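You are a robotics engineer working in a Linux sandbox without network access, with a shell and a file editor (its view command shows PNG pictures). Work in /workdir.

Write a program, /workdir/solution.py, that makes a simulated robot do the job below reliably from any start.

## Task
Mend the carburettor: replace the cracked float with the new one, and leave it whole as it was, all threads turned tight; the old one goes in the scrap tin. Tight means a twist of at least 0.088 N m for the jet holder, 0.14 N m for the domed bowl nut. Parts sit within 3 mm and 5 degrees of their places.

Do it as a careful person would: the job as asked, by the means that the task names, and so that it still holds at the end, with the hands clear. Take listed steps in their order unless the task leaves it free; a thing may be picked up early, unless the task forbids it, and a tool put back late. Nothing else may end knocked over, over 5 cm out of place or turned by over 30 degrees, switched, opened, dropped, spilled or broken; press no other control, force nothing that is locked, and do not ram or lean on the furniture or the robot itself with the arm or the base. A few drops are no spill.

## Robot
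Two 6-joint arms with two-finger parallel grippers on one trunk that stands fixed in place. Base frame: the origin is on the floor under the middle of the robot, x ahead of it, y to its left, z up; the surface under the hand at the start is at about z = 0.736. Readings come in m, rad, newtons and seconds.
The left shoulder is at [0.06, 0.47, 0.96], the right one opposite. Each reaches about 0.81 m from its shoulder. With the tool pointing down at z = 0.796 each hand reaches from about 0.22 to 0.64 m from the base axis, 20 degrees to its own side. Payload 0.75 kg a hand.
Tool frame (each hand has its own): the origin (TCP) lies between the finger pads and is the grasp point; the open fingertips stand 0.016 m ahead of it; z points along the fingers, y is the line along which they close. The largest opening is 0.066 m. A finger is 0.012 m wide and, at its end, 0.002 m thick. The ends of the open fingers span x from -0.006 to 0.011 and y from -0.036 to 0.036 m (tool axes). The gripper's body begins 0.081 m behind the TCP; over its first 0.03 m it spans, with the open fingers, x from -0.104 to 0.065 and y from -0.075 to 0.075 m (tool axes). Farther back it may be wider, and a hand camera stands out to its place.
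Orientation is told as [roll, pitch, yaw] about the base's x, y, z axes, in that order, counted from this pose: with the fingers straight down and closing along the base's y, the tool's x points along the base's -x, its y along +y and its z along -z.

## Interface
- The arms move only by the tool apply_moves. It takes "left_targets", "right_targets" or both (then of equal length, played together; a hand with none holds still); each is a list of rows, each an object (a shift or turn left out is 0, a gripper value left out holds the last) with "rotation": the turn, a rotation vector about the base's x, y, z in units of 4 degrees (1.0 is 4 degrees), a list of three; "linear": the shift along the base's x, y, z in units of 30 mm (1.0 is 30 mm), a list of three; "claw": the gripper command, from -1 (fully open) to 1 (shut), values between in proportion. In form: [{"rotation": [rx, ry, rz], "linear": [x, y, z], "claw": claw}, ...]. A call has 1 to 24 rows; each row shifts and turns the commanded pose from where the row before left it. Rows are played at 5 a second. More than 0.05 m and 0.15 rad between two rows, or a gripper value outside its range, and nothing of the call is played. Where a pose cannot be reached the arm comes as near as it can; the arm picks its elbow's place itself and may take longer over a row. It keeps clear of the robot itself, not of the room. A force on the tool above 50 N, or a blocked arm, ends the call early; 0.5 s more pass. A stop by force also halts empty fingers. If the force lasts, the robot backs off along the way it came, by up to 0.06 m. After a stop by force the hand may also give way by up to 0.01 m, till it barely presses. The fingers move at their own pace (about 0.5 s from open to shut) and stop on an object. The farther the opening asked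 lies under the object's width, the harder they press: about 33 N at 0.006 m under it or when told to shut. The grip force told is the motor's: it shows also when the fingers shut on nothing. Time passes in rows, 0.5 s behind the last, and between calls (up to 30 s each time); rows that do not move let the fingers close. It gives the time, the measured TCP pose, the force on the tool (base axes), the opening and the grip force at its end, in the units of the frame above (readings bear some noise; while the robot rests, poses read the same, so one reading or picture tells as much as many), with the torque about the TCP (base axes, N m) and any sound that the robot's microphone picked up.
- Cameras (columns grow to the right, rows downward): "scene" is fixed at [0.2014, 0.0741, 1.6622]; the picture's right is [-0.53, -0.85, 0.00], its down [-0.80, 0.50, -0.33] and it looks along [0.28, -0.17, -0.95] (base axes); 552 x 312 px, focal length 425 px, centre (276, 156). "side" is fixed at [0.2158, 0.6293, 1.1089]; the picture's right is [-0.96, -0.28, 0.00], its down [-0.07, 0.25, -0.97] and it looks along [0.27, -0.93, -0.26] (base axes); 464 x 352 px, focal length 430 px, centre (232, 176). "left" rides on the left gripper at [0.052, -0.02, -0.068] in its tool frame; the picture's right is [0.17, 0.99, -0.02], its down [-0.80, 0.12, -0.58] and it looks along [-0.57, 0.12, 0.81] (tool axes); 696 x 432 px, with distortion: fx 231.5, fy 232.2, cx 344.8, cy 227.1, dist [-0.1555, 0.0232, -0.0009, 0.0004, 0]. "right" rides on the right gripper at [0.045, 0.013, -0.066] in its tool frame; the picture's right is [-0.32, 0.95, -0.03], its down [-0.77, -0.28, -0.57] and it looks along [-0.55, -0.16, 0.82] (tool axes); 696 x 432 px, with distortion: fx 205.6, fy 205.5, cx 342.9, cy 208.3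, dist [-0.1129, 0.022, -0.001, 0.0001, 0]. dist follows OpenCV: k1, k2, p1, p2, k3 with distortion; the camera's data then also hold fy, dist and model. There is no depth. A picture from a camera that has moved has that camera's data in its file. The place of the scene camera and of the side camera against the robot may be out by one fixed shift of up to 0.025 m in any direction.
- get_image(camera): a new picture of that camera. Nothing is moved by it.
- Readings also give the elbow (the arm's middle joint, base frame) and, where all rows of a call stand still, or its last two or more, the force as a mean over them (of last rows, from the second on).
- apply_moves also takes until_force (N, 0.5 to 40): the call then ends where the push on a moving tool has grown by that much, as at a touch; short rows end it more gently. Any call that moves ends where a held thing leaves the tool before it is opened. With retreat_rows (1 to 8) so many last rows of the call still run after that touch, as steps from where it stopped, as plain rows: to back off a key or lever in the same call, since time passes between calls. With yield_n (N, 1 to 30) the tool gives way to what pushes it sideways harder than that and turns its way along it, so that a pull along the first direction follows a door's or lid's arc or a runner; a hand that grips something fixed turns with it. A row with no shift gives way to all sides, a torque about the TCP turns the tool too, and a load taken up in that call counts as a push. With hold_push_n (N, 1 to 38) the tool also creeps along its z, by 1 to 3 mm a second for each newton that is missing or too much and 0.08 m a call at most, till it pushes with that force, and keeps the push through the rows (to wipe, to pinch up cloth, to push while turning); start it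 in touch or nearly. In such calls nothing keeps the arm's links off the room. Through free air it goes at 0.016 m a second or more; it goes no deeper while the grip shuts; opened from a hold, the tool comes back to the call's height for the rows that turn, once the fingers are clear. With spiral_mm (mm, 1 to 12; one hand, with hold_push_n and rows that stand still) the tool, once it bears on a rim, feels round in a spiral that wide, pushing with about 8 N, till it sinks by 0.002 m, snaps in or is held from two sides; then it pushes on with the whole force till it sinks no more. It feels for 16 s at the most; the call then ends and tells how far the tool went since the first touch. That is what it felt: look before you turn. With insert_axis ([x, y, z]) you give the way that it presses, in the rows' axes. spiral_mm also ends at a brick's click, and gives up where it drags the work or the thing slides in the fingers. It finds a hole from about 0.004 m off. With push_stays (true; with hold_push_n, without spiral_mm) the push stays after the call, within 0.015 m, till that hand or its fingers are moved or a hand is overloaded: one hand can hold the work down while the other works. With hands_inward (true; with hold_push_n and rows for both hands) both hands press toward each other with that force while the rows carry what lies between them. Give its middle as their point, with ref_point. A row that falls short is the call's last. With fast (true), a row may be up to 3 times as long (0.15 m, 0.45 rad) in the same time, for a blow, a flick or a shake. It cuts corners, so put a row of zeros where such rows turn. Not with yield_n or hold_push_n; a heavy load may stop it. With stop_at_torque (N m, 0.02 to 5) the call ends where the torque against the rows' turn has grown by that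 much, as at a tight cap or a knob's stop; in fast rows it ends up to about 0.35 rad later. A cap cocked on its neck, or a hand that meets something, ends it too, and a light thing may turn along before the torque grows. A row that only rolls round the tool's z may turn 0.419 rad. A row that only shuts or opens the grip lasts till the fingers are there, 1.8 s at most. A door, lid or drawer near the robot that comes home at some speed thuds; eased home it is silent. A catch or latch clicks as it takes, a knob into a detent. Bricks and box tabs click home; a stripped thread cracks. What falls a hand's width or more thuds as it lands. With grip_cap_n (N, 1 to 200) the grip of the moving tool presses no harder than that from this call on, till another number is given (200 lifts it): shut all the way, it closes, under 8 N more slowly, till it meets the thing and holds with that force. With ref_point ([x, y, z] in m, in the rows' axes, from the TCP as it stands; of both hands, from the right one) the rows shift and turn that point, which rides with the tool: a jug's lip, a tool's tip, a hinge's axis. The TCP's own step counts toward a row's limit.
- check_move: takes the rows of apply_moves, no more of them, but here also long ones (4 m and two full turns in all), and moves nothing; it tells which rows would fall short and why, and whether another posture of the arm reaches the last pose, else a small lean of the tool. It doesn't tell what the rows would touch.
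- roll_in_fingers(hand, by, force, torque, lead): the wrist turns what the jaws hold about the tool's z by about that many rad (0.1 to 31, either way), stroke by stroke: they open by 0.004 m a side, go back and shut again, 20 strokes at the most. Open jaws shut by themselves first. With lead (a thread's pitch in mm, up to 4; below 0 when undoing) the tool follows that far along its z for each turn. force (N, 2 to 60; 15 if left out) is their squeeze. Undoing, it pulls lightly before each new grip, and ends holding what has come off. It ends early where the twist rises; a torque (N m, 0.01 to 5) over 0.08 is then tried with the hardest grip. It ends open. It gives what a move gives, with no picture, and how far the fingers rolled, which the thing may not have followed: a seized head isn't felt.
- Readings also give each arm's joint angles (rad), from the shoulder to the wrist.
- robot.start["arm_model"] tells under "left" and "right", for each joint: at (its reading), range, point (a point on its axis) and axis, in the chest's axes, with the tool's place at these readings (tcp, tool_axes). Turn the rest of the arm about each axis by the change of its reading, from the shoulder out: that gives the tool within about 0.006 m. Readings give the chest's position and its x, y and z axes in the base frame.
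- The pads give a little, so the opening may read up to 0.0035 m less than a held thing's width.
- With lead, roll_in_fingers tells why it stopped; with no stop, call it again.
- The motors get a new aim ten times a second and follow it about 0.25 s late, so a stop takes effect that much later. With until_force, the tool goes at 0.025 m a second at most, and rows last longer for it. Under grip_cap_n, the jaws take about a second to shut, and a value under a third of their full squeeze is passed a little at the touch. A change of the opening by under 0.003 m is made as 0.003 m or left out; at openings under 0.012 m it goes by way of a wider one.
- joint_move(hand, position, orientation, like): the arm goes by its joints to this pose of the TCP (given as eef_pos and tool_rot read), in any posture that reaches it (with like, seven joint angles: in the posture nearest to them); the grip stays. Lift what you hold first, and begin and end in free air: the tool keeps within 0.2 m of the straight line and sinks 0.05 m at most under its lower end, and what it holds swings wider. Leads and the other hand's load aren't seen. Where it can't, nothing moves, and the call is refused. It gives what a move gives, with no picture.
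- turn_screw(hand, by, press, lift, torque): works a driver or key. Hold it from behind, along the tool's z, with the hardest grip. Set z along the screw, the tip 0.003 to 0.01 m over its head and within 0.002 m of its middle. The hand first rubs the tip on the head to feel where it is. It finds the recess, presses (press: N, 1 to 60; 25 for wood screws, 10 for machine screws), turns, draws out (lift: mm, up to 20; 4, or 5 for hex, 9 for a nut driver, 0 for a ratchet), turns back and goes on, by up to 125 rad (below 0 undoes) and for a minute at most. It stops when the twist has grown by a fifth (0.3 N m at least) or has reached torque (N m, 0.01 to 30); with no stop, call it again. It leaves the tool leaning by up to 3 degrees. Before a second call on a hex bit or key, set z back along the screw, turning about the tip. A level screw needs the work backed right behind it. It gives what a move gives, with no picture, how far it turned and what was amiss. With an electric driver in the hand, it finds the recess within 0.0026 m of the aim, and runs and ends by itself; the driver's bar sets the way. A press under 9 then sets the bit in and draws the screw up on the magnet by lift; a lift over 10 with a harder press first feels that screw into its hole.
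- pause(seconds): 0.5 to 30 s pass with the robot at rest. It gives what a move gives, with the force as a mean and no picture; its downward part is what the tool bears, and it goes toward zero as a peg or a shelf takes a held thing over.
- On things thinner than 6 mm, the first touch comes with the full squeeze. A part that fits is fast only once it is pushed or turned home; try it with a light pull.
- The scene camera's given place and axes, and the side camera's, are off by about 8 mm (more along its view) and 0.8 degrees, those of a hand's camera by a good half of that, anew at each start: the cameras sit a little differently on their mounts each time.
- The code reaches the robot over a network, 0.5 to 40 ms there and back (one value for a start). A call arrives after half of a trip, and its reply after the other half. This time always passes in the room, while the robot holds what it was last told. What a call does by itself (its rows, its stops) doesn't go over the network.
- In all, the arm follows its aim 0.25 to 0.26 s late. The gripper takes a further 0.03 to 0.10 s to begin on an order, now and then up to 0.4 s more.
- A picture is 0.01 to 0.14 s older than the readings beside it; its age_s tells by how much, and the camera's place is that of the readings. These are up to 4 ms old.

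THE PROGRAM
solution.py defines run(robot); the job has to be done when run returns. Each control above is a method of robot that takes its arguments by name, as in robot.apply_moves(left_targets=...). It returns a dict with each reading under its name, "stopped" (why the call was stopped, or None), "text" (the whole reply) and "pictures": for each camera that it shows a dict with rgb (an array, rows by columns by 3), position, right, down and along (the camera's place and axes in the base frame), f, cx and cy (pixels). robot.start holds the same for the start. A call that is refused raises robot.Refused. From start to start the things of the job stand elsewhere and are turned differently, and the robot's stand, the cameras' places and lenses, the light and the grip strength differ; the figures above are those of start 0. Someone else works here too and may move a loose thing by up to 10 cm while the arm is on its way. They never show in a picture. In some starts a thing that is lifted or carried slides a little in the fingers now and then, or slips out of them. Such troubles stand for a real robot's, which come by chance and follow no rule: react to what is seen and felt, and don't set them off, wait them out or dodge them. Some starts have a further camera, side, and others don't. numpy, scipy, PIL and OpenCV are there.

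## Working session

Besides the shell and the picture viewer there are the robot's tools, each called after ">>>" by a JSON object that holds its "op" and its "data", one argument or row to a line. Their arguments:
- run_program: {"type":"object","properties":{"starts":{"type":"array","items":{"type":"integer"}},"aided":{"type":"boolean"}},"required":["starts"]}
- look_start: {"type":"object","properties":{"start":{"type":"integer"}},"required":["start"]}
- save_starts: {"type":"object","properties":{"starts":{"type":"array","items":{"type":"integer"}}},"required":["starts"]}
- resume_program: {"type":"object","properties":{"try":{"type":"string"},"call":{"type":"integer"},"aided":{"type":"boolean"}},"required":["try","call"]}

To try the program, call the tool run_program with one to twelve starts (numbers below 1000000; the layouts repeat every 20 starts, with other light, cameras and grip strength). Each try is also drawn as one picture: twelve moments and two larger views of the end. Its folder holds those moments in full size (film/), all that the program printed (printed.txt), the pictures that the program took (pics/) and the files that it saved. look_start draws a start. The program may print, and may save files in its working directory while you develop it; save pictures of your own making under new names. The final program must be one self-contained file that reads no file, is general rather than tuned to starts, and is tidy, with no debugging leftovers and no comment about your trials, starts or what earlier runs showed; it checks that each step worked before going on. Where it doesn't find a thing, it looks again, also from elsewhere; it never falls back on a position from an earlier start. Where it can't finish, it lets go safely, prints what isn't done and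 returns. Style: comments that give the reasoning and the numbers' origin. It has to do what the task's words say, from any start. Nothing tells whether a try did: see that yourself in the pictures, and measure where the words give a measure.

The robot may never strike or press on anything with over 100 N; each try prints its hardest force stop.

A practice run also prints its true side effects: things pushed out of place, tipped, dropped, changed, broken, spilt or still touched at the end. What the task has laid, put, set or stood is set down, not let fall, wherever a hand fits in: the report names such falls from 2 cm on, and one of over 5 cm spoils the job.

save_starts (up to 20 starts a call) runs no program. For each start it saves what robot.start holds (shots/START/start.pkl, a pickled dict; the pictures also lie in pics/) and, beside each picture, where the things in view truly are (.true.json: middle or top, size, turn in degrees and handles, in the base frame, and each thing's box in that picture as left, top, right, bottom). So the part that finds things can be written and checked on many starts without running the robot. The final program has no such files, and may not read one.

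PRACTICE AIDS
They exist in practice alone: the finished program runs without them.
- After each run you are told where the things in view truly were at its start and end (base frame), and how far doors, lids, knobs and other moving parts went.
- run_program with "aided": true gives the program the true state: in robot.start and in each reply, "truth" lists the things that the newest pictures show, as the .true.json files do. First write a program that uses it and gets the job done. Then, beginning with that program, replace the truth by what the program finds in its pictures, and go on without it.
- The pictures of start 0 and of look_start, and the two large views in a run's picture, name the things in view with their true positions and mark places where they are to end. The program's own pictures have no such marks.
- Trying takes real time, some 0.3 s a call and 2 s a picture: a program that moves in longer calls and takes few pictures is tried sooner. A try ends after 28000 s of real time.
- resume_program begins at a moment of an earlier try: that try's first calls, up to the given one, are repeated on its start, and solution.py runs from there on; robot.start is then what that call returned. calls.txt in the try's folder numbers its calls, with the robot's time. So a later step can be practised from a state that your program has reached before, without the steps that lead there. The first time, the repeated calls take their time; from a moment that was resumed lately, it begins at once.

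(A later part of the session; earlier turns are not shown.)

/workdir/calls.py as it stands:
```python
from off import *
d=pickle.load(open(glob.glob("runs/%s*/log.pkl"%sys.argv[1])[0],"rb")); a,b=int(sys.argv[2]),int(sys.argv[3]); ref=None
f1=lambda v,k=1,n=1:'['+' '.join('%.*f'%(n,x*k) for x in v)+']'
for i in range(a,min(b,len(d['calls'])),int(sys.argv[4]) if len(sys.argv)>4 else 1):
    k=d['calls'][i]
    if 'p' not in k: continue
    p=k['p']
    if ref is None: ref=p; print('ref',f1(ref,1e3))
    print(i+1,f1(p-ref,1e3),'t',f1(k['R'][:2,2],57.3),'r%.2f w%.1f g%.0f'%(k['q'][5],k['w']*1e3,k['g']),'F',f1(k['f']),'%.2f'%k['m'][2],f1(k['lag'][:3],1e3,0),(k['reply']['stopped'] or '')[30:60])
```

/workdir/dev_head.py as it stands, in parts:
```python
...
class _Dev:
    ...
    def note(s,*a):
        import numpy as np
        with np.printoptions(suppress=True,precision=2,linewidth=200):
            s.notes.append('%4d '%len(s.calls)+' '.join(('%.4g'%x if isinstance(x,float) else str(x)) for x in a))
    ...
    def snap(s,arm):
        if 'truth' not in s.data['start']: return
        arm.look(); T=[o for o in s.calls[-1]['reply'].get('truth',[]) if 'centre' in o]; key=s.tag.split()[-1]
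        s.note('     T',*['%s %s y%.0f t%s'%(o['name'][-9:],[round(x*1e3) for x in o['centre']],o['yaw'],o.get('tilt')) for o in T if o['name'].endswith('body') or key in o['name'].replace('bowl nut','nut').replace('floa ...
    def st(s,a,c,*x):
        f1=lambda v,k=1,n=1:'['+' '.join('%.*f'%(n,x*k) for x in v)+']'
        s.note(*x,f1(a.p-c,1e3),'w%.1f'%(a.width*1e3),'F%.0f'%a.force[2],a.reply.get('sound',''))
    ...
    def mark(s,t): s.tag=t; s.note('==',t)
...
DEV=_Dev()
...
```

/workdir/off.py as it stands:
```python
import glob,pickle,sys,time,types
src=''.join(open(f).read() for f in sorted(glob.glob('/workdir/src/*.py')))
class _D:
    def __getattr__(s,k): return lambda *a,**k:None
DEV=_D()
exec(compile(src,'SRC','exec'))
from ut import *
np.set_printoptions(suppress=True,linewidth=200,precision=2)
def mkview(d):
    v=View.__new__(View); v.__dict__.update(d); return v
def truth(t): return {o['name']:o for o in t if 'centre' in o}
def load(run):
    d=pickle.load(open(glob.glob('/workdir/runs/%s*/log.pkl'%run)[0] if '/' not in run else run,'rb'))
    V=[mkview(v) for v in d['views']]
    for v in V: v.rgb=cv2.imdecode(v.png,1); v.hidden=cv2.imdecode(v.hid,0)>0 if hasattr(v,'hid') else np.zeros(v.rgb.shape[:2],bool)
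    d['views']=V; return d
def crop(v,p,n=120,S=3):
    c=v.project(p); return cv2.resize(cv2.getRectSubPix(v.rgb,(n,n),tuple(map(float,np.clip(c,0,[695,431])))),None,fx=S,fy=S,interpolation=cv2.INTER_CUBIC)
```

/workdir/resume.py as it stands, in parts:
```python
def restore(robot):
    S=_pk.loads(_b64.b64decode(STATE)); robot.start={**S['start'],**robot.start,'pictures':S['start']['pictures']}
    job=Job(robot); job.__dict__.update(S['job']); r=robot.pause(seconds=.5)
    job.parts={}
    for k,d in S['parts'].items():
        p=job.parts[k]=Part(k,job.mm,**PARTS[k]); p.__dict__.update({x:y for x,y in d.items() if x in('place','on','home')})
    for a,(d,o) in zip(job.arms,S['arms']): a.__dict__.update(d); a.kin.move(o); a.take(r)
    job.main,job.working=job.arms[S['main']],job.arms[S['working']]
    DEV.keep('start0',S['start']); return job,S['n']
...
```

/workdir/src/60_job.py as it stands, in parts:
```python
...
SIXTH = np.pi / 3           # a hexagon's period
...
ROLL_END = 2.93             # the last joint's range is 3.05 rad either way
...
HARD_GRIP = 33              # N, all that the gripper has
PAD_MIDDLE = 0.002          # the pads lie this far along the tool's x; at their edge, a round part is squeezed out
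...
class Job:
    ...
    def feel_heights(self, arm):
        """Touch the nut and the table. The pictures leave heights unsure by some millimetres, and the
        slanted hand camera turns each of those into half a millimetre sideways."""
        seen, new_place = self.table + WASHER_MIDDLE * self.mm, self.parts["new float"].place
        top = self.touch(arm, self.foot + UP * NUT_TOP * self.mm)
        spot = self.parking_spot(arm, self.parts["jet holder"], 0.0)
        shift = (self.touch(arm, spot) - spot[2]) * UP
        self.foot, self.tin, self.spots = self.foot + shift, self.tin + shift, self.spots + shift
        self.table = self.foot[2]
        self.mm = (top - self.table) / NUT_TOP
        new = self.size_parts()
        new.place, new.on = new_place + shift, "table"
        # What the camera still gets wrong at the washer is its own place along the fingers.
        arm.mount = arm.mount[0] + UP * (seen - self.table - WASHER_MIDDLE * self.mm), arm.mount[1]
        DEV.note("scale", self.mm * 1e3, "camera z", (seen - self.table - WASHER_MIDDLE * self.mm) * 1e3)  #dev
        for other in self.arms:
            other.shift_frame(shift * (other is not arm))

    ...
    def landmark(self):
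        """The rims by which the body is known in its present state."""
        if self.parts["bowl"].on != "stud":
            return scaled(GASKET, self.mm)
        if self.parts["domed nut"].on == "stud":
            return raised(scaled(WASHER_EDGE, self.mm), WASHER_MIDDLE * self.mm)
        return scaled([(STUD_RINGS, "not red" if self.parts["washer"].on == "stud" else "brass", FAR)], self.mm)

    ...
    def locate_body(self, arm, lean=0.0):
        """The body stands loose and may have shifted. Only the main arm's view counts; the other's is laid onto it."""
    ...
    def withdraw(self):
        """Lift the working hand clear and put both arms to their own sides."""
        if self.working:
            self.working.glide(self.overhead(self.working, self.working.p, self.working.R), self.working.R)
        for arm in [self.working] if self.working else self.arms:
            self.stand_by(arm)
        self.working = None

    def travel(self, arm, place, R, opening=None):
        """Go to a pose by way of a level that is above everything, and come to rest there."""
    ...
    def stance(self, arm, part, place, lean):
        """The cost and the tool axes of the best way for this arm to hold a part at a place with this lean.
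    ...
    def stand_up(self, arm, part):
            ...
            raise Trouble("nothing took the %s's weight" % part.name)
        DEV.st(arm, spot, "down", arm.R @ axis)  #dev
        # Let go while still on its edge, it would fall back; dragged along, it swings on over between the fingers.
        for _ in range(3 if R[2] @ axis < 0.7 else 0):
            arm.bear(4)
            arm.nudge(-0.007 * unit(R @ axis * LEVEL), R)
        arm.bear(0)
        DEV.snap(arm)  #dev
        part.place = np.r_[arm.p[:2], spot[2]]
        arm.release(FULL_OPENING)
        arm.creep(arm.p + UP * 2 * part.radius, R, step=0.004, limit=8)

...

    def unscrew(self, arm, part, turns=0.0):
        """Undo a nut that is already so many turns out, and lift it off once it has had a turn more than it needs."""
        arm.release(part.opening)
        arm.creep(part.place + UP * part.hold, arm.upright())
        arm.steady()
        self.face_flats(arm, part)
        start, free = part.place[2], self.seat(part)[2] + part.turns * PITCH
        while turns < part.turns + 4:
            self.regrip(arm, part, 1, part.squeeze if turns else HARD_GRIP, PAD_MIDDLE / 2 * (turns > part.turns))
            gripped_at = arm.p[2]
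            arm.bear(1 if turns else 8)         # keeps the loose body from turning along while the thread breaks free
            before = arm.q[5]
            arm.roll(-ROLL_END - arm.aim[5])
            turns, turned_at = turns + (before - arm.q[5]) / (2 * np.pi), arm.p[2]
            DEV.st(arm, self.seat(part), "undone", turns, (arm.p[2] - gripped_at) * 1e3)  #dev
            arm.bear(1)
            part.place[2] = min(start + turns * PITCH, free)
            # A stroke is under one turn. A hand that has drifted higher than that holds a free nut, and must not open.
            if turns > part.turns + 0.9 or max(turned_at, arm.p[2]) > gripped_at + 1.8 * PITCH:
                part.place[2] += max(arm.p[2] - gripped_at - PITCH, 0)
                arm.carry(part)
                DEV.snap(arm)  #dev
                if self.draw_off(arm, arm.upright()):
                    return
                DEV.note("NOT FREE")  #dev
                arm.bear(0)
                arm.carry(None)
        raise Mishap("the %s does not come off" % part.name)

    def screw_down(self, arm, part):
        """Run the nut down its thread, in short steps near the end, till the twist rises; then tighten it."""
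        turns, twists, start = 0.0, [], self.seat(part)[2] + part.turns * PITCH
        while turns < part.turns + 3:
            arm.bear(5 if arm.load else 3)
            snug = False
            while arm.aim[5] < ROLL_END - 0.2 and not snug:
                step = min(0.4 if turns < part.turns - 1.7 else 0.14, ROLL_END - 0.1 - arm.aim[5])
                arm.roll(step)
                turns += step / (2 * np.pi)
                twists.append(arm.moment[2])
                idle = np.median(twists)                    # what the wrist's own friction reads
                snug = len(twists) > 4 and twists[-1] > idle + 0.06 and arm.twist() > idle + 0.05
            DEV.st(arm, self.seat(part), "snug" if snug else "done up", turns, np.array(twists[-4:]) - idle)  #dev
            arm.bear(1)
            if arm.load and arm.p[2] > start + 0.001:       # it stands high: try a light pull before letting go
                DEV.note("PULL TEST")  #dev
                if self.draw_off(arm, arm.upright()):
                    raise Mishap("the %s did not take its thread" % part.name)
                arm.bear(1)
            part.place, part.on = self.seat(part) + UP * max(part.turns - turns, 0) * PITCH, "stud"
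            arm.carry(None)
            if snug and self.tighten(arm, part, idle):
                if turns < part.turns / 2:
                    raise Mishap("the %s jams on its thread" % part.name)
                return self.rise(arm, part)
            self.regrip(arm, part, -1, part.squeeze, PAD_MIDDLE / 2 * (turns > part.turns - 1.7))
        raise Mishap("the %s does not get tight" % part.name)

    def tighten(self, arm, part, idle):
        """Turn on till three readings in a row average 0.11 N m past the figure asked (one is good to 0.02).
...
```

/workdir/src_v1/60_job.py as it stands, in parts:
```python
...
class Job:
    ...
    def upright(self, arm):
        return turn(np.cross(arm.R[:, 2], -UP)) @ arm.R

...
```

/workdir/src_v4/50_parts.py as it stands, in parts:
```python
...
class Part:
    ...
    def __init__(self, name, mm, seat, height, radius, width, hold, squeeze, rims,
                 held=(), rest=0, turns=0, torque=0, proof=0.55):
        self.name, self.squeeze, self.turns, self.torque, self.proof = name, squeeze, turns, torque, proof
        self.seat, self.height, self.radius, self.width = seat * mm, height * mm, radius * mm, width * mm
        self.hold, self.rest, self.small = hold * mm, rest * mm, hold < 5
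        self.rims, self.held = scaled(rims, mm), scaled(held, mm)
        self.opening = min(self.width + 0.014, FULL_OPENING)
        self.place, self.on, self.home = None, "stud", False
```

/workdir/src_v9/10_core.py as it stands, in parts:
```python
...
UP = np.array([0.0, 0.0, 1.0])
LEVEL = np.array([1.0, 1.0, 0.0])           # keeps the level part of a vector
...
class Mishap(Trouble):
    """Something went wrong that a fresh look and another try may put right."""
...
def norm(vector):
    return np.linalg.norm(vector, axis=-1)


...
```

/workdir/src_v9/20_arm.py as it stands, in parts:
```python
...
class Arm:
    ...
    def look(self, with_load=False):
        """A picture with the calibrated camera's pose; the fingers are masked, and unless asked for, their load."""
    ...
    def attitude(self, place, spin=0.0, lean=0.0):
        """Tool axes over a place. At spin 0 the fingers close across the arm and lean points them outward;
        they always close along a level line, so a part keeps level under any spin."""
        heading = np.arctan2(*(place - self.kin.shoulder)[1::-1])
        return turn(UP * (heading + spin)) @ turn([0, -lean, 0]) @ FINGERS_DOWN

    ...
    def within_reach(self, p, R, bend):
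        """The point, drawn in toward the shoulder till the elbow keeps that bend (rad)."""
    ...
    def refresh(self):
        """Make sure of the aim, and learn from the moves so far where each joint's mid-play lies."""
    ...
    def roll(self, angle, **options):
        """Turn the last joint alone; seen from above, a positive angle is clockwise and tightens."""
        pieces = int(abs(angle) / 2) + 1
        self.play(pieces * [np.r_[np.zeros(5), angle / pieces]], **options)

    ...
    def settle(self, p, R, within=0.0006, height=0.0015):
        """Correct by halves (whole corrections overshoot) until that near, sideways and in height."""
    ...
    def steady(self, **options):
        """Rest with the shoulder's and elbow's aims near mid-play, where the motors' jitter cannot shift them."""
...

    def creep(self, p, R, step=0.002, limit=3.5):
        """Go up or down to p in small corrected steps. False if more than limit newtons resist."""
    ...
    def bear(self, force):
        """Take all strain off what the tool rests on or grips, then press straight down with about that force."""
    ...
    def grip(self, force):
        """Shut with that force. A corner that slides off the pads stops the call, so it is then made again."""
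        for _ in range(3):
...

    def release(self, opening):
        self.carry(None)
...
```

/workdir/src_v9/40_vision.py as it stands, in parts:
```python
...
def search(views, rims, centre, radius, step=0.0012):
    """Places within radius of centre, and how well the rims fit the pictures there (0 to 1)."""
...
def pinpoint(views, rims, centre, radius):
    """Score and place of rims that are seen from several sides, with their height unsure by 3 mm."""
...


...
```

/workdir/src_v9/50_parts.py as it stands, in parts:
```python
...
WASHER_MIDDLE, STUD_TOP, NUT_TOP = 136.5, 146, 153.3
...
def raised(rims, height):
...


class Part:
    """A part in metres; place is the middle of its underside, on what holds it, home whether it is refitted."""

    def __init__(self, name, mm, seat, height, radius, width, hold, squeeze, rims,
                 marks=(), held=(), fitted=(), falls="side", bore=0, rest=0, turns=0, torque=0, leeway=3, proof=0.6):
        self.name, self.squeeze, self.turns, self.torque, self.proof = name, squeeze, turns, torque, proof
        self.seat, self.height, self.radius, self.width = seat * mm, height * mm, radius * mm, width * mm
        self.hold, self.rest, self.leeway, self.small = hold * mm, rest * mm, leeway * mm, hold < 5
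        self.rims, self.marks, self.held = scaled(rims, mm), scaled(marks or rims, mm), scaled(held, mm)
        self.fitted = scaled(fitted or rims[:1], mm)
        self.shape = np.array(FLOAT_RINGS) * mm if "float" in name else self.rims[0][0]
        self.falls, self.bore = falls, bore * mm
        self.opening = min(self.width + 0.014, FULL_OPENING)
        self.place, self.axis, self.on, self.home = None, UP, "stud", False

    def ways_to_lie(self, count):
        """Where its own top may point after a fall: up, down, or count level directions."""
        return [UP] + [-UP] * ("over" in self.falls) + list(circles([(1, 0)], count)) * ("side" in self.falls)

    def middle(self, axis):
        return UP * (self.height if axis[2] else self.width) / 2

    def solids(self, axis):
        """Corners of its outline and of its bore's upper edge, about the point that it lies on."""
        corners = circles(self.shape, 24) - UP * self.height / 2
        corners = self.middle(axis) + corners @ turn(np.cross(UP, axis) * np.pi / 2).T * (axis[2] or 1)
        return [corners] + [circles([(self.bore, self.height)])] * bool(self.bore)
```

```bash
cd /workdir && python3 - <<'E'
import re,glob
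# has anyone else ever moved the body?
for f in sorted(glob.glob('runs/0[2-4]*/notes.txt')):
    for l in open(f):
        m=re.search(r' body \[\s*(\S+)\s+(\S+)\s+\S+\s*\] (\S+)',l)
        if m and (abs(float(m[1]))>15 or abs(float(m[2]))>15) and float(m[3])>.55: print(f,l.strip())
E
grep -n "CP " runs/040_start436/notes.txt runs/040_start473/notes.txt | cut -d: -f1,3; sed -n 706,748p src/60_job.py; sed -n 825,900p src/60_job.py
```

```text
runs/040_start436/notes.txt: 156 CP 0
runs/040_start436/notes.txt: 443 CP 1
runs/040_start436/notes.txt: 576 CP 2
runs/040_start436/notes.txt: 719 CP 3
runs/040_start436/notes.txt:1051 CP 4
runs/040_start436/notes.txt:1180 CP 5
runs/040_start436/notes.txt:1375 CP 6
runs/040_start436/notes.txt:1569 CP 7
runs/040_start436/notes.txt:1738 CP 8
runs/040_start473/notes.txt: 154 CP 0
runs/040_start473/notes.txt: 439 CP 1
runs/040_start473/notes.txt: 558 CP 2
runs/040_start473/notes.txt: 727 CP 3
runs/040_start473/notes.txt: 916 CP 4
            self.let_go(arm, part, "stud")
        part.home = True

    # ------------------------------------------------------------ threads

    def regrip(self, arm, part, end, squeeze, back=0.0):
        """Open, roll by whole sixths toward one end (+1, -1) of the wrist's range, centre and grip again."""
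        arm.release(part.opening + 0.004)
        views, angle = [], end * SIXTH * np.floor((ROLL_END - end * arm.aim[5]) / SIXTH)
        for step in (angle - end * np.pi, end * np.pi):
            arm.roll(step, fast=True, rest=2)
            views.append(arm.look())
        # A stroke off centre drags the loose body along. From opposite sides, an error in height cancels.
        rims = self.landmark() + raised(part.fitted, part.place[2] - self.table)
        score, seen = pinpoint(views, rims, self.foot, 0.01)
        DEV.note("nut at", (seen - self.foot) * 1e3, score)  #dev
        if score > 0.4:
            self.foot, part.place = np.r_[seen[:2], self.table], np.r_[seen[:2], part.place[2]]
        arm.refresh()
        goal = part.place + UP * part.hold - back * arm.upright()[:, 0]
        for _ in range(4):                  # a joint that had stuck may come free with a jump at any moment
            arm.settle(goal, arm.upright(), 0.0008)
            arm.steady()
            if arm.p[2] < goal[2] + 0.0025:
                arm.grip(squeeze)
                DEV.st(arm, goal, "regrip")  #dev
                if abs(arm.width - part.width) < 0.004:
                    return
                arm.release(part.opening + 0.004)
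        raise Mishap("the fingers missed the %s" % part.name)

    def face_flats(self, arm, part):
        """Feel the hexagon's width at three angles and turn the fingers to where it is least."""
        widths = []
        for _ in range(3):
            arm.grip(10)
            widths.append(arm.width)
            arm.release(part.opening)
            arm.roll(SIXTH / 3)
        widest = np.angle(np.dot(widths, np.exp(2j * np.pi * np.arange(3) / 3))) / 6
        DEV.note("flats", np.array(widths) * 1e3, widest)  #dev
        arm.roll(widest - SIXTH / 2)

    def back_off(self, part):
        """Get the hand out of a mishap: put down what it still holds, else just open and rise."""
        arm = self.working
        lean = np.arcsin(norm(arm.R[:2, 2]))
        for _ in range(3):
            with contextlib.suppress(Mishap):
                if not arm.load:
                    return self.rise(arm, part)
                if norm((arm.p - self.foot) * LEVEL) < 0.03:
                    arm.bear(0)
                    if not self.draw_off(arm, arm.R):
                        return self.let_go(arm, part, "stud")
                return self.set_down(arm, part, lean if lean > 0.05 else 0.0, "table")
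        raise Trouble("the %s hand cannot get clear of the %s" % (arm.side, part.name))

    def move(self, name, to):
        """Bring a part to the table, the tin or the stud, and see that it is there; go on from wherever it is."""
        part, reason = self.parts[name], "the %s does not stay in its place" % name
        for _ in range(12):
            self.locate_body(self.main)
            goals = {"table": [], "tin": [self.tin], "stud": [self.seat(part)]}[to]
            arm, lean = self.route(part, [part.place] + goals)
            if arm is not self.main or lean:
                self.locate_body(arm, lean)
            cramped = self.stance(arm, part, part.place, lean)[0] > lean + 1.5
            upset = part.on == "body" or (part.on == "table" and (part.axis[2] < 1 or cramped))
            try:
                if upset:
                    self.stand_up(arm, part)
                elif part.on == "table" and to == "stud":
                    self.pick_up(arm, part, lean)
                    self.put_on(arm, part, lean)
                else:                       # a part that sits badly goes by way of the table, for a straight grip
                    (self.take_off if part.on == "stud" else self.pick_up)(arm, part, lean)
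                    self.set_down(arm, part, lean, "tin" if to == "tin" else "table")
            except Mishap as mishap:
                reason, upset = str(mishap), True
                DEV.note("MISHAP", reason, arm.p * 1e3)  #dev
                DEV.snap(arm)  #dev
                self.back_off(part)
            self.track_down(arm, part, lean, upset)
            if part.on == to and {"table": part.axis[2] == 1, "tin": True, "stud": part.home}[to]:
                return
        raise Trouble(reason)

    def finish(self):
        """Lower whatever is still held till something takes its weight, let go, and take the hands away."""
        arm = self.working
        if arm and arm.load:
            arm.creep(np.r_[arm.p[:2], self.table - 0.01], arm.R)
            self.let_go(arm, arm.load, None)
        if arm:
            arm.release(FULL_OPENING)
        self.withdraw()


OUTER_PARTS = ["domed nut", "washer", "bowl", "jet holder", "baffle"]
STEPS = ([(name, "table") for name in OUTER_PARTS] + [("cracked float", "tin"), ("new float", "stud")]
         + [(name, "stud") for name in reversed(OUTER_PARTS)])


def run(robot):
    """Do the steps in their order; where one fails for good, let go safely and tell what is left."""
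    job, to_do = Job(robot), list(STEPS)
    failures = Trouble, robot.Refused, ValueError, cv2.error        # the last two: a picture with nothing in it
    try:
        job.survey()
        while to_do:
            DEV.checkpoint(job, len(STEPS) - len(to_do))  #dev
            job.move(*to_do[0])
            to_do.pop(0)
    except failures as trouble:
        print("Stopped: %s. Not done: %s." % (trouble, ", ".join("%s to the %s" % step for step in to_do)))
        DEV.note(_tb.format_exc())  #dev
    try:
        job.finish()Traceback (most recent call last):
  File "<stdin>", line 6, in <module>
ValueError: could not convert string to float: '478,'
```

```bash
cd /workdir && python3 - <<'E'
import re,glob,pickle,numpy as np
np.set_printoptions(suppress=True,linewidth=200,precision=0)
for f in sorted(glob.glob('runs/0[34]*/notes.txt')):
    for l in open(f):
        m=re.search(r'^ *\d+ body \[\s*([-\d.]+)\s+([-\d.]+)\s+\S+\s*\] (\S+)',l)
        if m and (abs(float(m[1]))>15 or abs(float(m[2]))>15) and float(m[3])>.55: print(f,l.strip())
for f in sorted(glob.glob('runs/03[45]*/log.pkl')+glob.glob('runs/040*/log.pkl')):
    d=pickle.load(open(f,'rb'))['data']
    F=np.array([d['cp%d'%n]['job']['foot'][:2] for n in range(12) if 'cp%d'%n in d])*1e3
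    if np.linalg.norm(F[-1]-F[0])>12: print(f[5:17],np.linalg.norm(np.diff(F,axis=0),axis=1),F[-1]-F[0])
E
python3 - <<'E'
f='/workdir/src/60_job.py'
s=open(f).read()
def sub(a,b):
    global s
    assert s.count(a)==1,a
    s=s.replace(a,b)
a=s[s.index('    def regrip(self'):s.index('    def unscrew(self')]
b='''    def grip_nut(self, arm, part, squeeze, back=0.0):
        """Centre the open fingers on a nut, or that far back from its middle, and shut them."""
        goal = part.place + UP * part.hold - back * arm.upright()[:, 0]
        for _ in range(4):                  # a joint that had stuck may come free with a jump at any moment
            arm.settle(goal, arm.upright(), 0.0008)
            arm.steady()
            if arm.p[2] < goal[2] + 0.0025:
                arm.grip(squeeze)
                DEV.st(arm, goal, "regrip")  #dev
                if abs(arm.width - part.width) < 0.004:
                    return
                arm.release(part.opening + 0.004)
        raise Mishap("the fingers missed the %s" % part.name)

    def regrip(self, arm, part, end, squeeze, back):
        """Open, roll by whole sixths toward one end (+1, -1) of the wrist's range, look and grip again."""
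        arm.release(part.opening + 0.004)
        views, angle = [], end * SIXTH * np.floor((ROLL_END - end * arm.aim[5]) / SIXTH)
        for step in (angle - end * np.pi, end * np.pi):
            arm.roll(step, fast=True, rest=2)
            views.append(arm.look())
        # A stroke off centre drags the loose body along. From opposite sides, an error in height cancels.
        rims = self.landmark() + raised(part.fitted, part.place[2] - self.table)
        score, seen = pinpoint(views, rims, self.foot, 0.01)
        DEV.note("nut at", (seen - self.foot) * 1e3, score)  #dev
        if score > 0.4:
            self.foot, part.place = np.r_[seen[:2], self.table], np.r_[seen[:2], part.place[2]]
        arm.refresh()
        self.grip_nut(arm, part, squeeze, back)

    def face_flats(self, arm, part):
        """Feel the hexagon's width at three angles and turn the fingers to where it is least."""
        widths = []
        for _ in range(3):
            self.grip_nut(arm, part, 10)
            widths.append(arm.width)
            arm.release(part.opening)
            arm.roll(SIXTH / 3)
        widest = np.angle(np.dot(widths, np.exp(2j * np.pi * np.arange(3) / 3))) / 6
        DEV.note("flats", np.array(widths) * 1e3, widest)  #dev
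        arm.roll(widest - SIXTH / 2)

'''
sub(a,b)
sub('''            self.regrip(arm, part, -1, part.squeeze, PAD_MIDDLE / 2 * (turns > part.turns - 1.7))
        raise Mishap("the %s does not get tight" % part.name)
''','''            self.regrip(arm, part, -1, part.squeeze, PAD_MIDDLE / 2 * (turns > part.turns - 1.7))
        part.presumed_axis = -UP            # upside down, the jet holder drops past its thread
        raise Mishap("the %s does not get tight" % part.name)
''')
sub('''        part.place = np.r_[arm.p[:2], spot[2]]
''','''        part.place, part.presumed_axis = np.r_[arm.p[:2], spot[2]], R @ axis + 0.3 * UP
''')
sub('''            cramped = self.stance(''','''            if part.name == "jet holder" and part.on == "table" and part.axis @ part.presumed_axis < 0:
                part.axis = -part.axis      # its two faces look alike, so the pictures cannot tell
            cramped = self.stance(''')
sub('''    def move(self, name, to):''','''    def carry_body(self, arm, shift):
        """Move the carburettor a short way, barely off the table, by the end of its stud or the tight nut there."""
        R, end = arm.attitude(self.foot, 0.0, 0.2), self.foot + UP * (STUD_TOP - 4) * self.mm
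        self.travel(arm, end + 0.025 * UP, R, 0.03)
        end = end - PAD_MIDDLE * R[:, 0]
        with contextlib.suppress(Mishap):
            if not arm.creep(end, R):
                arm.bear(0)
            arm.grip(HARD_GRIP)
            DEV.st(arm, end, "body gripped")  #dev
            DEV.snap(arm)  #dev
            end = arm.p
            arm.creep(end + 0.004 * UP, R, limit=12)
            DEV.st(arm, end, "body lifted")  #dev
            DEV.snap(arm)  #dev
            for share in np.linspace(0, 1, 9)[1:]:
                arm.settle(end + 0.004 * UP + share * shift, R, 0.0015)
            DEV.st(arm, end, "body carried")  #dev
            DEV.snap(arm)  #dev
            arm.creep(end + shift, R, limit=8)
        arm.bear(0)
        DEV.st(arm, end, "body down")  #dev
        arm.release(0.03)
        arm.creep(arm.p + 0.025 * UP, R, step=0.004, limit=8)
        DEV.snap(arm)  #dev
        self.foot = np.r_[arm.p[:2], self.table]

    def keep_body_in_place(self, arm):
        """The loose body creeps under the work: bring it back long before it is 5 cm out of place. At the arm's
        full stretch the hand's height wanders by 5 mm, so there it is worked on up to 15 mm nearer."""
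        def beyond_reach(foot, bend):
            top = foot + UP * NUT_TOP * self.mm
            return top - arm.within_reach(top, arm.attitude(top), bend)

        self.locate_body(arm)
        excess = beyond_reach(self.first_foot, 0.75)
        shift = (self.first_foot - excess / max(1, norm(excess) / 0.015) - self.foot) * LEVEL
        if norm(shift) > 0.008 and (norm(self.foot - self.first_foot) > 0.028 or beyond_reach(self.foot, 0.63).any()):
            DEV.mark("carry body")  #dev
            self.carry_body(arm, shift)

    def move(self, name, to):''')
sub('''        for _ in range(12):
            self.locate_body(self.main)
''','''        self.keep_body_in_place(self.main)
        for _ in range(12):
            self.locate_body(self.main)
''')
sub('''        self.table = self.foot[2]
''','''        self.table, self.first_foot = self.foot[2], self.foot
''')
open(f,'w').write(s)
f='/workdir/src/50_parts.py'
s=open(f).read()
sub('''    """A part in metres; place is the middle of its underside, on what holds it, home whether it is refitted."""
''','''    """A part in metres; place is the middle of its underside, on what holds it, home whether it is refitted.

    axis is where its top is seen to point, presumed_axis where it should point after all that was done to it.
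    """
''')
sub('''        self.place, self.axis, self.on, self.home = None, UP, "stud", False
''','''        self.place, self.on, self.home = None, "stud", False
        self.axis = self.presumed_axis = UP
''')
open(f,'w').write(s)
E
sed -i "s/job.__dict__.update(S\['job'\]);/job.__dict__.update({'first_foot':S['job']['foot'],**S['job']});/" resume.py
cat > x_body.py <<'E'
def run(robot):
    job,n0=restore(robot); arm=job.main
    job.keep_body_in_place(arm); job.locate_body(arm); DEV.note('foot',(job.foot-job.first_foot)*1e3)
    for sh in ([-.03,0,0],[-.025,.01,0]):
        DEV.mark('carry body'); job.carry_body(arm,np.array(sh)); job.locate_body(arm); DEV.note('foot',(job.foot-job.first_foot)*1e3)
    job.withdraw()
E
python3 build.py dev resume.py x_body.py 040_start473:cp0
```

```text
runs/034_start400/notes.txt 1095 body [34.35  9.51  0.3 ] 0.9341
runs/034_start400/notes.txt 1290 body [-34.1   -9.23   0.25] 0.9499
035_start404 [2. 1. 0. 1. 2. 0. 1. 0. 7. 1. 0.] [-8. -9.]
035_start407 [1. 0. 0. 4. 1. 0. 3. 1. 9. 0. 1.] [-6. 13.]
040_start433 [ 2.  1.  1.  6.  0.  0.  1.  1. 19.  0.  0.] [-23. -19.]
040_start453 [2. 1. 0. 5. 1. 1. 0. 0. 7. 1. 0.] [-12. -11.]
1981 lines
```

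>>> {"op": "resume_program", "data": {
  "try": "040_start473",
  "call": 154,
  "aided": true
}}

```text
start 473: the program ran to its end; ended at 566 s after 314 calls; force stops 0; side effects: none; picture: runs/041_start473/film.png
truly, at the start (base frame, m): carburettor body middle [0.478, -0.074, 0.806], turned -81.0 degrees; float middle [0.447, -0.289, 0.75], turned 30.0 degrees; float bowl middle [0.478, -0.074, 0.843], turned -81.0 degrees; red fibre washer middle [0.478, -0.074, 0.869], turned -81.0 degrees; domed bowl nut middle [0.478, -0.074, 0.878], turned -81.0 degrees; scrap tin top [0.464, 0.076, 0.738], turned -89.0 degrees; carburettor parts board middle [0.499, -0.296, 0.742], turned -82.0 degrees; scrap tin middle [0.464, 0.076, 0.747], turned -89.0 degrees
truly, at the end (base frame, m): carburettor body middle [0.469, -0.074, 0.806], turned -84.0 degrees; float middle [0.447, -0.289, 0.75], turned 30.0 degrees; float bowl middle [0.469, -0.074, 0.843], turned -84.0 degrees; red fibre washer middle [0.469, -0.074, 0.869], turned -84.0 degrees; domed bowl nut middle [0.469, -0.074, 0.878], turned -85.0 degrees; scrap tin top [0.464, 0.076, 0.738], turned -89.0 degrees; carburettor parts board middle [0.499, -0.296, 0.742], turned -82.0 degrees
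```

```bash
cd /workdir && cut -c1-170 runs/041_start473/notes.txt; python3 calls.py 041_start473 28 80
```

```text
  17 body [0.07 0.16 0.26] 0.9667
  17 == carry body
  43 body gripped [-0.3 -1.1 -1.9] w14.9 F0 
  44      T ttor body [478, -74, 806] y-81 t0
  60 body lifted [-1.7 -1.5 0.9] w14.9 F-19 
  61      T ttor body [477, -76, 807] y-81 t0
  82 STOP stopped in row 2 (right hand): the arm was blocked; the commanded pose is now the measured one
  84 body down [-0.5 -0.9 0.4] w14.9 F-2 
  99      T ttor body [478, -75, 806] y-82 t0
 115 body [-1.47  0.32  0.73] 0.9598
 115 foot [-0.42 -1.14  0.  ]
 115 == carry body
 141 body gripped [0.2 -0.7 -0.6] w14.9 F2 
 142      T ttor body [478, -75, 806] y-82 t0
 151 body lifted [-1.7 -2.2 -0.1] w14.9 F-16 
 152      T ttor body [477, -77, 806] y-82 t0
 178 STOP stopped in row 2 (right hand): the arm was blocked; the commanded pose is now the measured one
 180 body down [-3.5 -0.9 0.0] w14.5 F-1 
 198      T ttor body [475, -76, 806] y-83 t0
 211 body [0.46 0.4  0.6 ] 0.986
 211 foot [-3.34 -2.1   0.  ]
 211 == carry body
 237 body gripped [-0.1 -0.1 -0.9] w14.5 F2 
 238      T ttor body [475, -76, 806] y-83 t0
 249 body lifted [-0.3 -0.0 0.1] w14.5 F-17 
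 250      T ttor body [475, -76, 806] y-83 t0
 278 STOP stopped in row 1 (right hand): the arm was blocked; the commanded pose is now the measured one
 283 body down [-5.9 1.8 0.4] w14.5 F0 
 298      T ttor body [469, -74, 806] y-84 t0
 312 body [-1.88 -1.87  0.32] 0.9822
 312 foot [-9.27 -0.09  0.  ]
 314 RSS 122 cpu 2.67
ref [486.2 -79.4 903.5]
29 [0.0 0.0 0.0] t [8.4 7.5] r0.00 w30.0 g0 F [-5.3 -4.0 -0.6] 0.00 [-1 -14 0] 
30 [0.1 0.1 -1.2] t [8.2 7.4] r0.00 w30.0 g0 F [-5.0 -5.0 0.0] -0.01 [-1 -17 8] 
31 [1.4 2.5 -3.2] t [8.7 8.1] r0.00 w30.0 g0 F [0.2 1.8 1.5] -0.02 [-1 -16 3] 
32 [1.4 2.5 -3.2] t [8.7 8.1] r0.00 w30.0 g0 F [-1.2 -1.3 0.5] -0.03 [-1 -16 5] 
33 [0.0 1.1 -5.8] t [8.4 7.8] r0.00 w30.0 g0 F [2.1 2.3 1.3] -0.01 [-2 -16 -1] 
34 [0.7 1.0 -6.1] t [8.5 7.9] r-0.00 w30.0 g0 F [0.9 2.3 1.4] -0.02 [-1 -14 2] 
35 [0.7 1.0 -6.9] t [8.5 7.8] r-0.01 w30.0 g0 F [-3.3 -2.3 0.7] -0.01 [-1 -13 4] 
36 [1.0 1.2 -7.3] t [8.6 7.9] r-0.01 w30.0 g0 F [-0.1 -0.2 2.5] -0.02 [-1 -12 6] 
37 [0.1 0.7 -10.5] t [8.5 7.9] r-0.00 w30.0 g0 F [1.5 2.0 1.7] 0.01 [-0 -10 -1] 
38 [0.4 0.7 -11.9] t [8.5 8.0] r-0.00 w30.0 g0 F [1.9 0.1 1.5] 0.01 [-0 -8 -3] 
39 [0.7 1.1 -12.9] t [8.5 8.0] r-0.00 w30.0 g0 F [-0.8 -0.4 1.5] 0.03 [-0 -8 0] 
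40 [-0.1 0.3 -16.1] t [8.4 7.8] r-0.00 w30.0 g0 F [-0.7 -1.9 0.7] -0.01 [0 -7 -5] 
41 [0.5 0.8 -16.1] t [8.5 7.9] r-0.00 w30.0 g0 F [1.8 0.2 2.1] -0.02 [0 -5 -2] 
42 [0.7 -0.4 -21.6] t [8.3 7.4] r-0.00 w30.0 g0 F [-4.3 -4.4 -0.2] 0.00 [1 -12 -1] 
43 [0.2 -0.3 -21.8] t [8.2 7.4] r-0.00 w14.9 g33 F [-4.9 -4.2 0.0] 0.05 [0 -12 -1] 
45 [0.1 -0.3 -21.9] t [8.2 7.5] r-0.00 w14.9 g33 F [-0.3 -0.2 -3.2] -0.02 [1 -40 -1] 
46 [0.1 -0.3 -21.9] t [8.2 7.5] r-0.00 w14.9 g33 F [1.0 1.2 -2.9] 0.06 [1 -44 -1] 
47 [0.1 -0.3 -21.8] t [8.2 7.5] r-0.00 w14.9 g33 F [-1.3 -0.6 -5.1] 0.02 [1 -48 -1] 
48 [-0.7 -0.9 -21.7] t [8.0 7.2] r-0.00 w14.9 g33 F [-2.6 -2.2 -9.1] 0.01 [0 -50 -2] 
49 [-0.7 -0.9 -21.7] t [8.0 7.2] r-0.00 w14.9 g33 F [1.0 1.3 -8.4] 0.07 [-0 -52 -4] 
50 [-0.8 -1.1 -21.7] t [7.9 7.1] r0.00 w14.9 g33 F [-3.0 -3.0 -9.2] 0.01 [-0 -54 -4] 
51 [-0.8 -1.1 -21.7] t [7.9 7.1] r0.00 w14.9 g34 F [-0.9 -1.7 -8.1] 0.01 [-1 -55 -5] 
52 [-0.7 -1.0 -21.7] t [7.9 7.1] r0.00 w14.9 g32 F [0.6 -0.3 -11.3] 0.00 [-1 -57 -5] 
53 [-0.7 -1.0 -21.7] t [7.9 7.1] r0.00 w14.9 g33 F [-2.3 -2.5 -12.7] 0.04 [-1 -59 -6] 
54 [-0.5 -0.7 -21.6] t [7.9 7.4] r-0.00 w14.9 g33 F [1.6 1.4 -11.8] -0.01 [-0 -60 -8] 
55 [-0.5 -0.7 -21.6] t [7.9 7.4] r-0.00 w14.9 g33 F [-0.4 -1.3 -13.8] 0.03 [0 -62 -11] 
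56 [-0.1 -0.6 -21.8] t [8.0 7.5] r-0.00 w14.9 g33 F [3.3 1.6 -11.0] 0.00 [0 -63 -17] 
57 [-0.1 -0.6 -21.8] t [8.0 7.5] r-0.00 w14.9 g32 F [0.3 0.5 -12.0] 0.05 [1 -65 -19] 
58 [-0.2 -0.7 -21.8] t [8.0 7.4] r-0.00 w14.9 g33 F [-1.3 0.0 -13.8] 0.01 [1 -68 -20] 
59 [-1.5 -1.8 -20.9] t [7.6 7.1] r-0.00 w14.9 g34 F [-3.5 -4.1 -19.6] -0.01 [1 -70 -19] 
60 [-1.5 -1.8 -20.9] t [7.6 7.1] r-0.00 w14.9 g33 F [-2.3 -3.3 -19.4] 0.01 [1 -70 -20] 
62 [-0.4 -2.4 -20.8] t [7.9 6.9] r-0.00 w14.9 g33 F [-0.8 -1.1 -17.7] 0.01 [1 -72 -20] 
63 [-0.4 -2.4 -20.8] t [7.9 6.9] r-0.00 w14.9 g33 F [-3.0 -3.7 -19.2] -0.01 [2 -76 -19] 
64 [-0.7 -2.1 -20.7] t [7.9 7.1] r-0.00 w14.9 g33 F [-1.2 -1.0 -18.7] 0.05 [3 -78 -20] 
65 [-0.3 -1.7 -19.3] t [7.9 7.1] r-0.00 w14.9 g33 F [-3.9 -4.0 -20.4] 0.01 [3 -82 -12] 
66 [-0.1 -0.2 -18.8] t [8.0 7.2] r-0.00 w14.9 g33 F [2.5 2.0 -18.3] 0.04 [2 -87 -4] 
67 [-1.1 -1.0 -21.4] t [7.9 7.2] r-0.00 w14.9 g33 F [5.9 5.8 -17.7] 0.00 [1 -89 -11] 
68 [-1.1 -1.0 -21.4] t [7.9 7.2] r-0.00 w14.9 g33 F [2.3 2.2 -19.0] 0.03 [1 -92 -10] 
69 [-1.4 -1.2 -21.5] t [7.9 7.1] r0.00 w14.9 g33 F [3.7 3.4 -19.8] 0.02 [-0 -95 -11] 
70 [-1.3 -0.9 -21.7] t [7.9 7.2] r0.00 w14.9 g33 F [8.3 7.5 -13.2] 0.02 [-0 -99 -11] 
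71 [-1.3 -0.9 -21.7] t [7.9 7.2] r0.00 w14.9 g33 F [5.7 3.8 -14.6] -0.01 [-1 -102 -11] 
72 [-1.9 -1.3 -21.5] t [7.6 7.1] r-0.00 w14.9 g33 F [6.7 6.3 -17.3] -0.01 [-1 -107 -7] 
73 [-1.9 -1.3 -21.5] t [7.6 7.1] r-0.01 w14.9 g33 F [6.6 6.3 -16.3] -0.07 [-1 -111 -6] 
74 [-1.9 -1.3 -21.5] t [7.6 7.1] r-0.01 w14.9 g33 F [6.3 4.8 -15.7] 0.01 [-1 -114 -6] 
75 [-1.9 -1.3 -21.5] t [7.6 7.1] r-0.01 w14.9 g33 F [6.0 6.0 -17.0] 0.01 [-2 -117 -6] 
76 [-1.7 -1.3 -21.5] t [7.6 7.2] r-0.01 w14.9 g33 F [9.6 9.2 -16.3] 0.02 [-2 -120 -7] 
77 [-1.7 -1.3 -21.5] t [7.6 7.2] r-0.01 w14.9 g33 F [6.6 6.4 -16.5] 0.05 [-2 -123 -7] 
78 [-1.6 -1.6 -21.6] t [7.7 7.1] r0.00 w14.9 g33 F [10.2 10.7 -13.7] 0.03 [-3 -127 -7] 
79 [-1.6 -1.6 -21.6] t [7.7 7.1] r0.00 w14.9 g34 F [7.3 7.7 -14.6] 0.00 [-3 -130 -7] 
80 [-1.5 -1.6 -21.6] t [7.7 7.1] r0.00 w14.9 g33 F [12.0 10.5 -15.6] -0.01 [-3 -134 -6] 
```

```bash
cd /workdir && python3 - <<'E'
f='/workdir/src/60_job.py'
s=open(f).read()
a=s[s.index('    def carry_body(self'):s.index('    def move(self')]
s=s.replace(a,'').replace('        self.keep_body_in_place(self.main)\n','').replace('self.table, self.first_foot = self.foot[2], self.foot','self.table = self.foot[2]')
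open(f,'w').write(s)
E
n=$(grep -n "put jet holder" runs/040_start433/notes.txt | head -1 | cut -d: -f1); sed -n "$n,$((n+24))p" runs/040_start433/notes.txt | cut -c1-130;  n=$(grep -n "put domed" runs/040_start433/notes.txt | head -1 | cut -d: -f1); sed -n "$n,$((n+40))p" runs/040_start433/notes.txt | grep "nut at" | cut -c1-130; echo 'UPTO=9' > x_up.py; python3 build.py dev resume.py x_up.py 040_start436:cp8
```

```text
1752 == put jet holder
1786 contact [ 0. -0.  0.] [0.7 0.4 0.6] w16.0 F10 
1804 done up 0.8601 [-0.01  0.    0.    0.  ] [-2.9 -2.9 1.5] w16.0 F10 
1816 nut at [-4.35 -3.93 -0.32] 0.9541
1822 regrip [-0.8 -0.2 -4.1] w16.0 F1 
1841 done up 1.688 [-0.02 -0.05  0.01  0.01] [-1.4 -2.0 2.3] w16.0 F0 
1848 nut at [-0.84 -0.77 -0.26] 0.9114
1869 regrip [0.5 0.1 0.3] w16.0 F-1 
1889 done up 2.525 [ 0.01 -0.01  0.04  0.  ] [-0.7 -0.5 5.5] w16.0 F0 
1895 nut at [-0.94 -0.64 -0.08] 0.9208
1915 regrip [0.8 -0.0 1.8] w16.0 F0 
1957 done up 3.349 [ 0.   -0.03 -0.01  0.02] [-1.1 -1.4 6.1] w16.0 F1 
1963 nut at [-0.96 -1.09 -0.39] 0.9283
1979 regrip [-3.5 -1.1 -4.5] w16.2 F0 
2014 snug 3.906 [-0.02  0.02  0.01  0.11] [-1.4 -6.5 -1.0] w16.2 F3 
2020 nut at [-5.26 -5.29 -0.5 ] 0.9714
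2039 regrip [0.4 0.2 -0.5] w15.8 F1 
2054 twists [0.04 0.03 0.02 0.02 0.07 0.1  0.1  0.14 0.15 0.2  0.22 0.12 0.29]
2054 tight [-2.7 -0.6 2.8] w15.8 F13 
2057 released [-0.0 -0.0 -0.0] w31.0 F-0 
2086 inspect 0 0.9444 [-2.2 -2.2  0. ]
2086 body [-1.88 -1.55  1.35] 0.9509
2086 CP 9
2086 body [0.   0.   1.37] 0.9129
2086 route right 0 0
2591 nut at [-1.77 -1.98  0.1 ] 0.9594
2631 nut at [-0.88 -0.83 -0.  ] 0.9685
2659 nut at [-0.39 -0.07 -0.01] 0.9197
2684 nut at [-0.45 -0.77  0.06] 0.9623
2718 nut at [-0.96 -1.25  0.15] 0.9252
2765 nut at [-0.24  0.42  0.13] 0.9657
2800 nut at [-0.44 -0.31 -0.  ] 0.9552
1934 lines
```

>>> {"op": "resume_program", "data": {
  "try": "040_start436",
  "call": 1738,
  "aided": true
}}

```text
start 436: the program ran to its end; ended at 3875 s after 1542 calls; force stops 0; side effects: none; picture: runs/042_start436/film.png
truly, at the start (base frame, m): carburettor body middle [0.358, -0.061, 0.818], turned -83.0 degrees; float middle [0.288, -0.298, 0.761], turned 154.0 degrees; float bowl middle [0.358, -0.061, 0.855], turned -83.0 degrees; red fibre washer middle [0.358, -0.061, 0.881], turned -83.0 degrees; domed bowl nut middle [0.358, -0.061, 0.89], turned -83.0 degrees; scrap tin top [0.452, 0.079, 0.749], turned -112.0 degrees; carburettor parts board middle [0.33, -0.289, 0.753], turned -95.0 degrees; scrap tin middle [0.452, 0.079, 0.758], turned -112.0 degrees; carburettor leaflet middle [0.672, -0.023, 0.878], turned -93.0 degrees
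truly, at the end (base frame, m): carburettor body middle [0.357, -0.062, 0.818], turned -84.0 degrees; float middle [0.357, -0.063, 0.841], turned 170.0 degrees; baffle plate middle [0.357, -0.062, 0.857], turned 172.0 degrees; float bowl middle [0.458, -0.42, 0.77], turned -130.0 degrees; red fibre washer middle [0.457, -0.239, 0.747], turned -127.0 degrees; jet holder middle [0.357, -0.062, 0.866], turned 41.0 degrees; domed bowl nut middle [0.455, -0.31, 0.753], turned -67.0 degrees; cracked float middle [0.454, 0.078, 0.758], turned -67.0 degrees; scrap tin top [0.452, 0.079, 0.749], turned -112.0 degrees; carburettor parts board middle [0.331, -0.29, 0.753], turned -95.0 degrees
```

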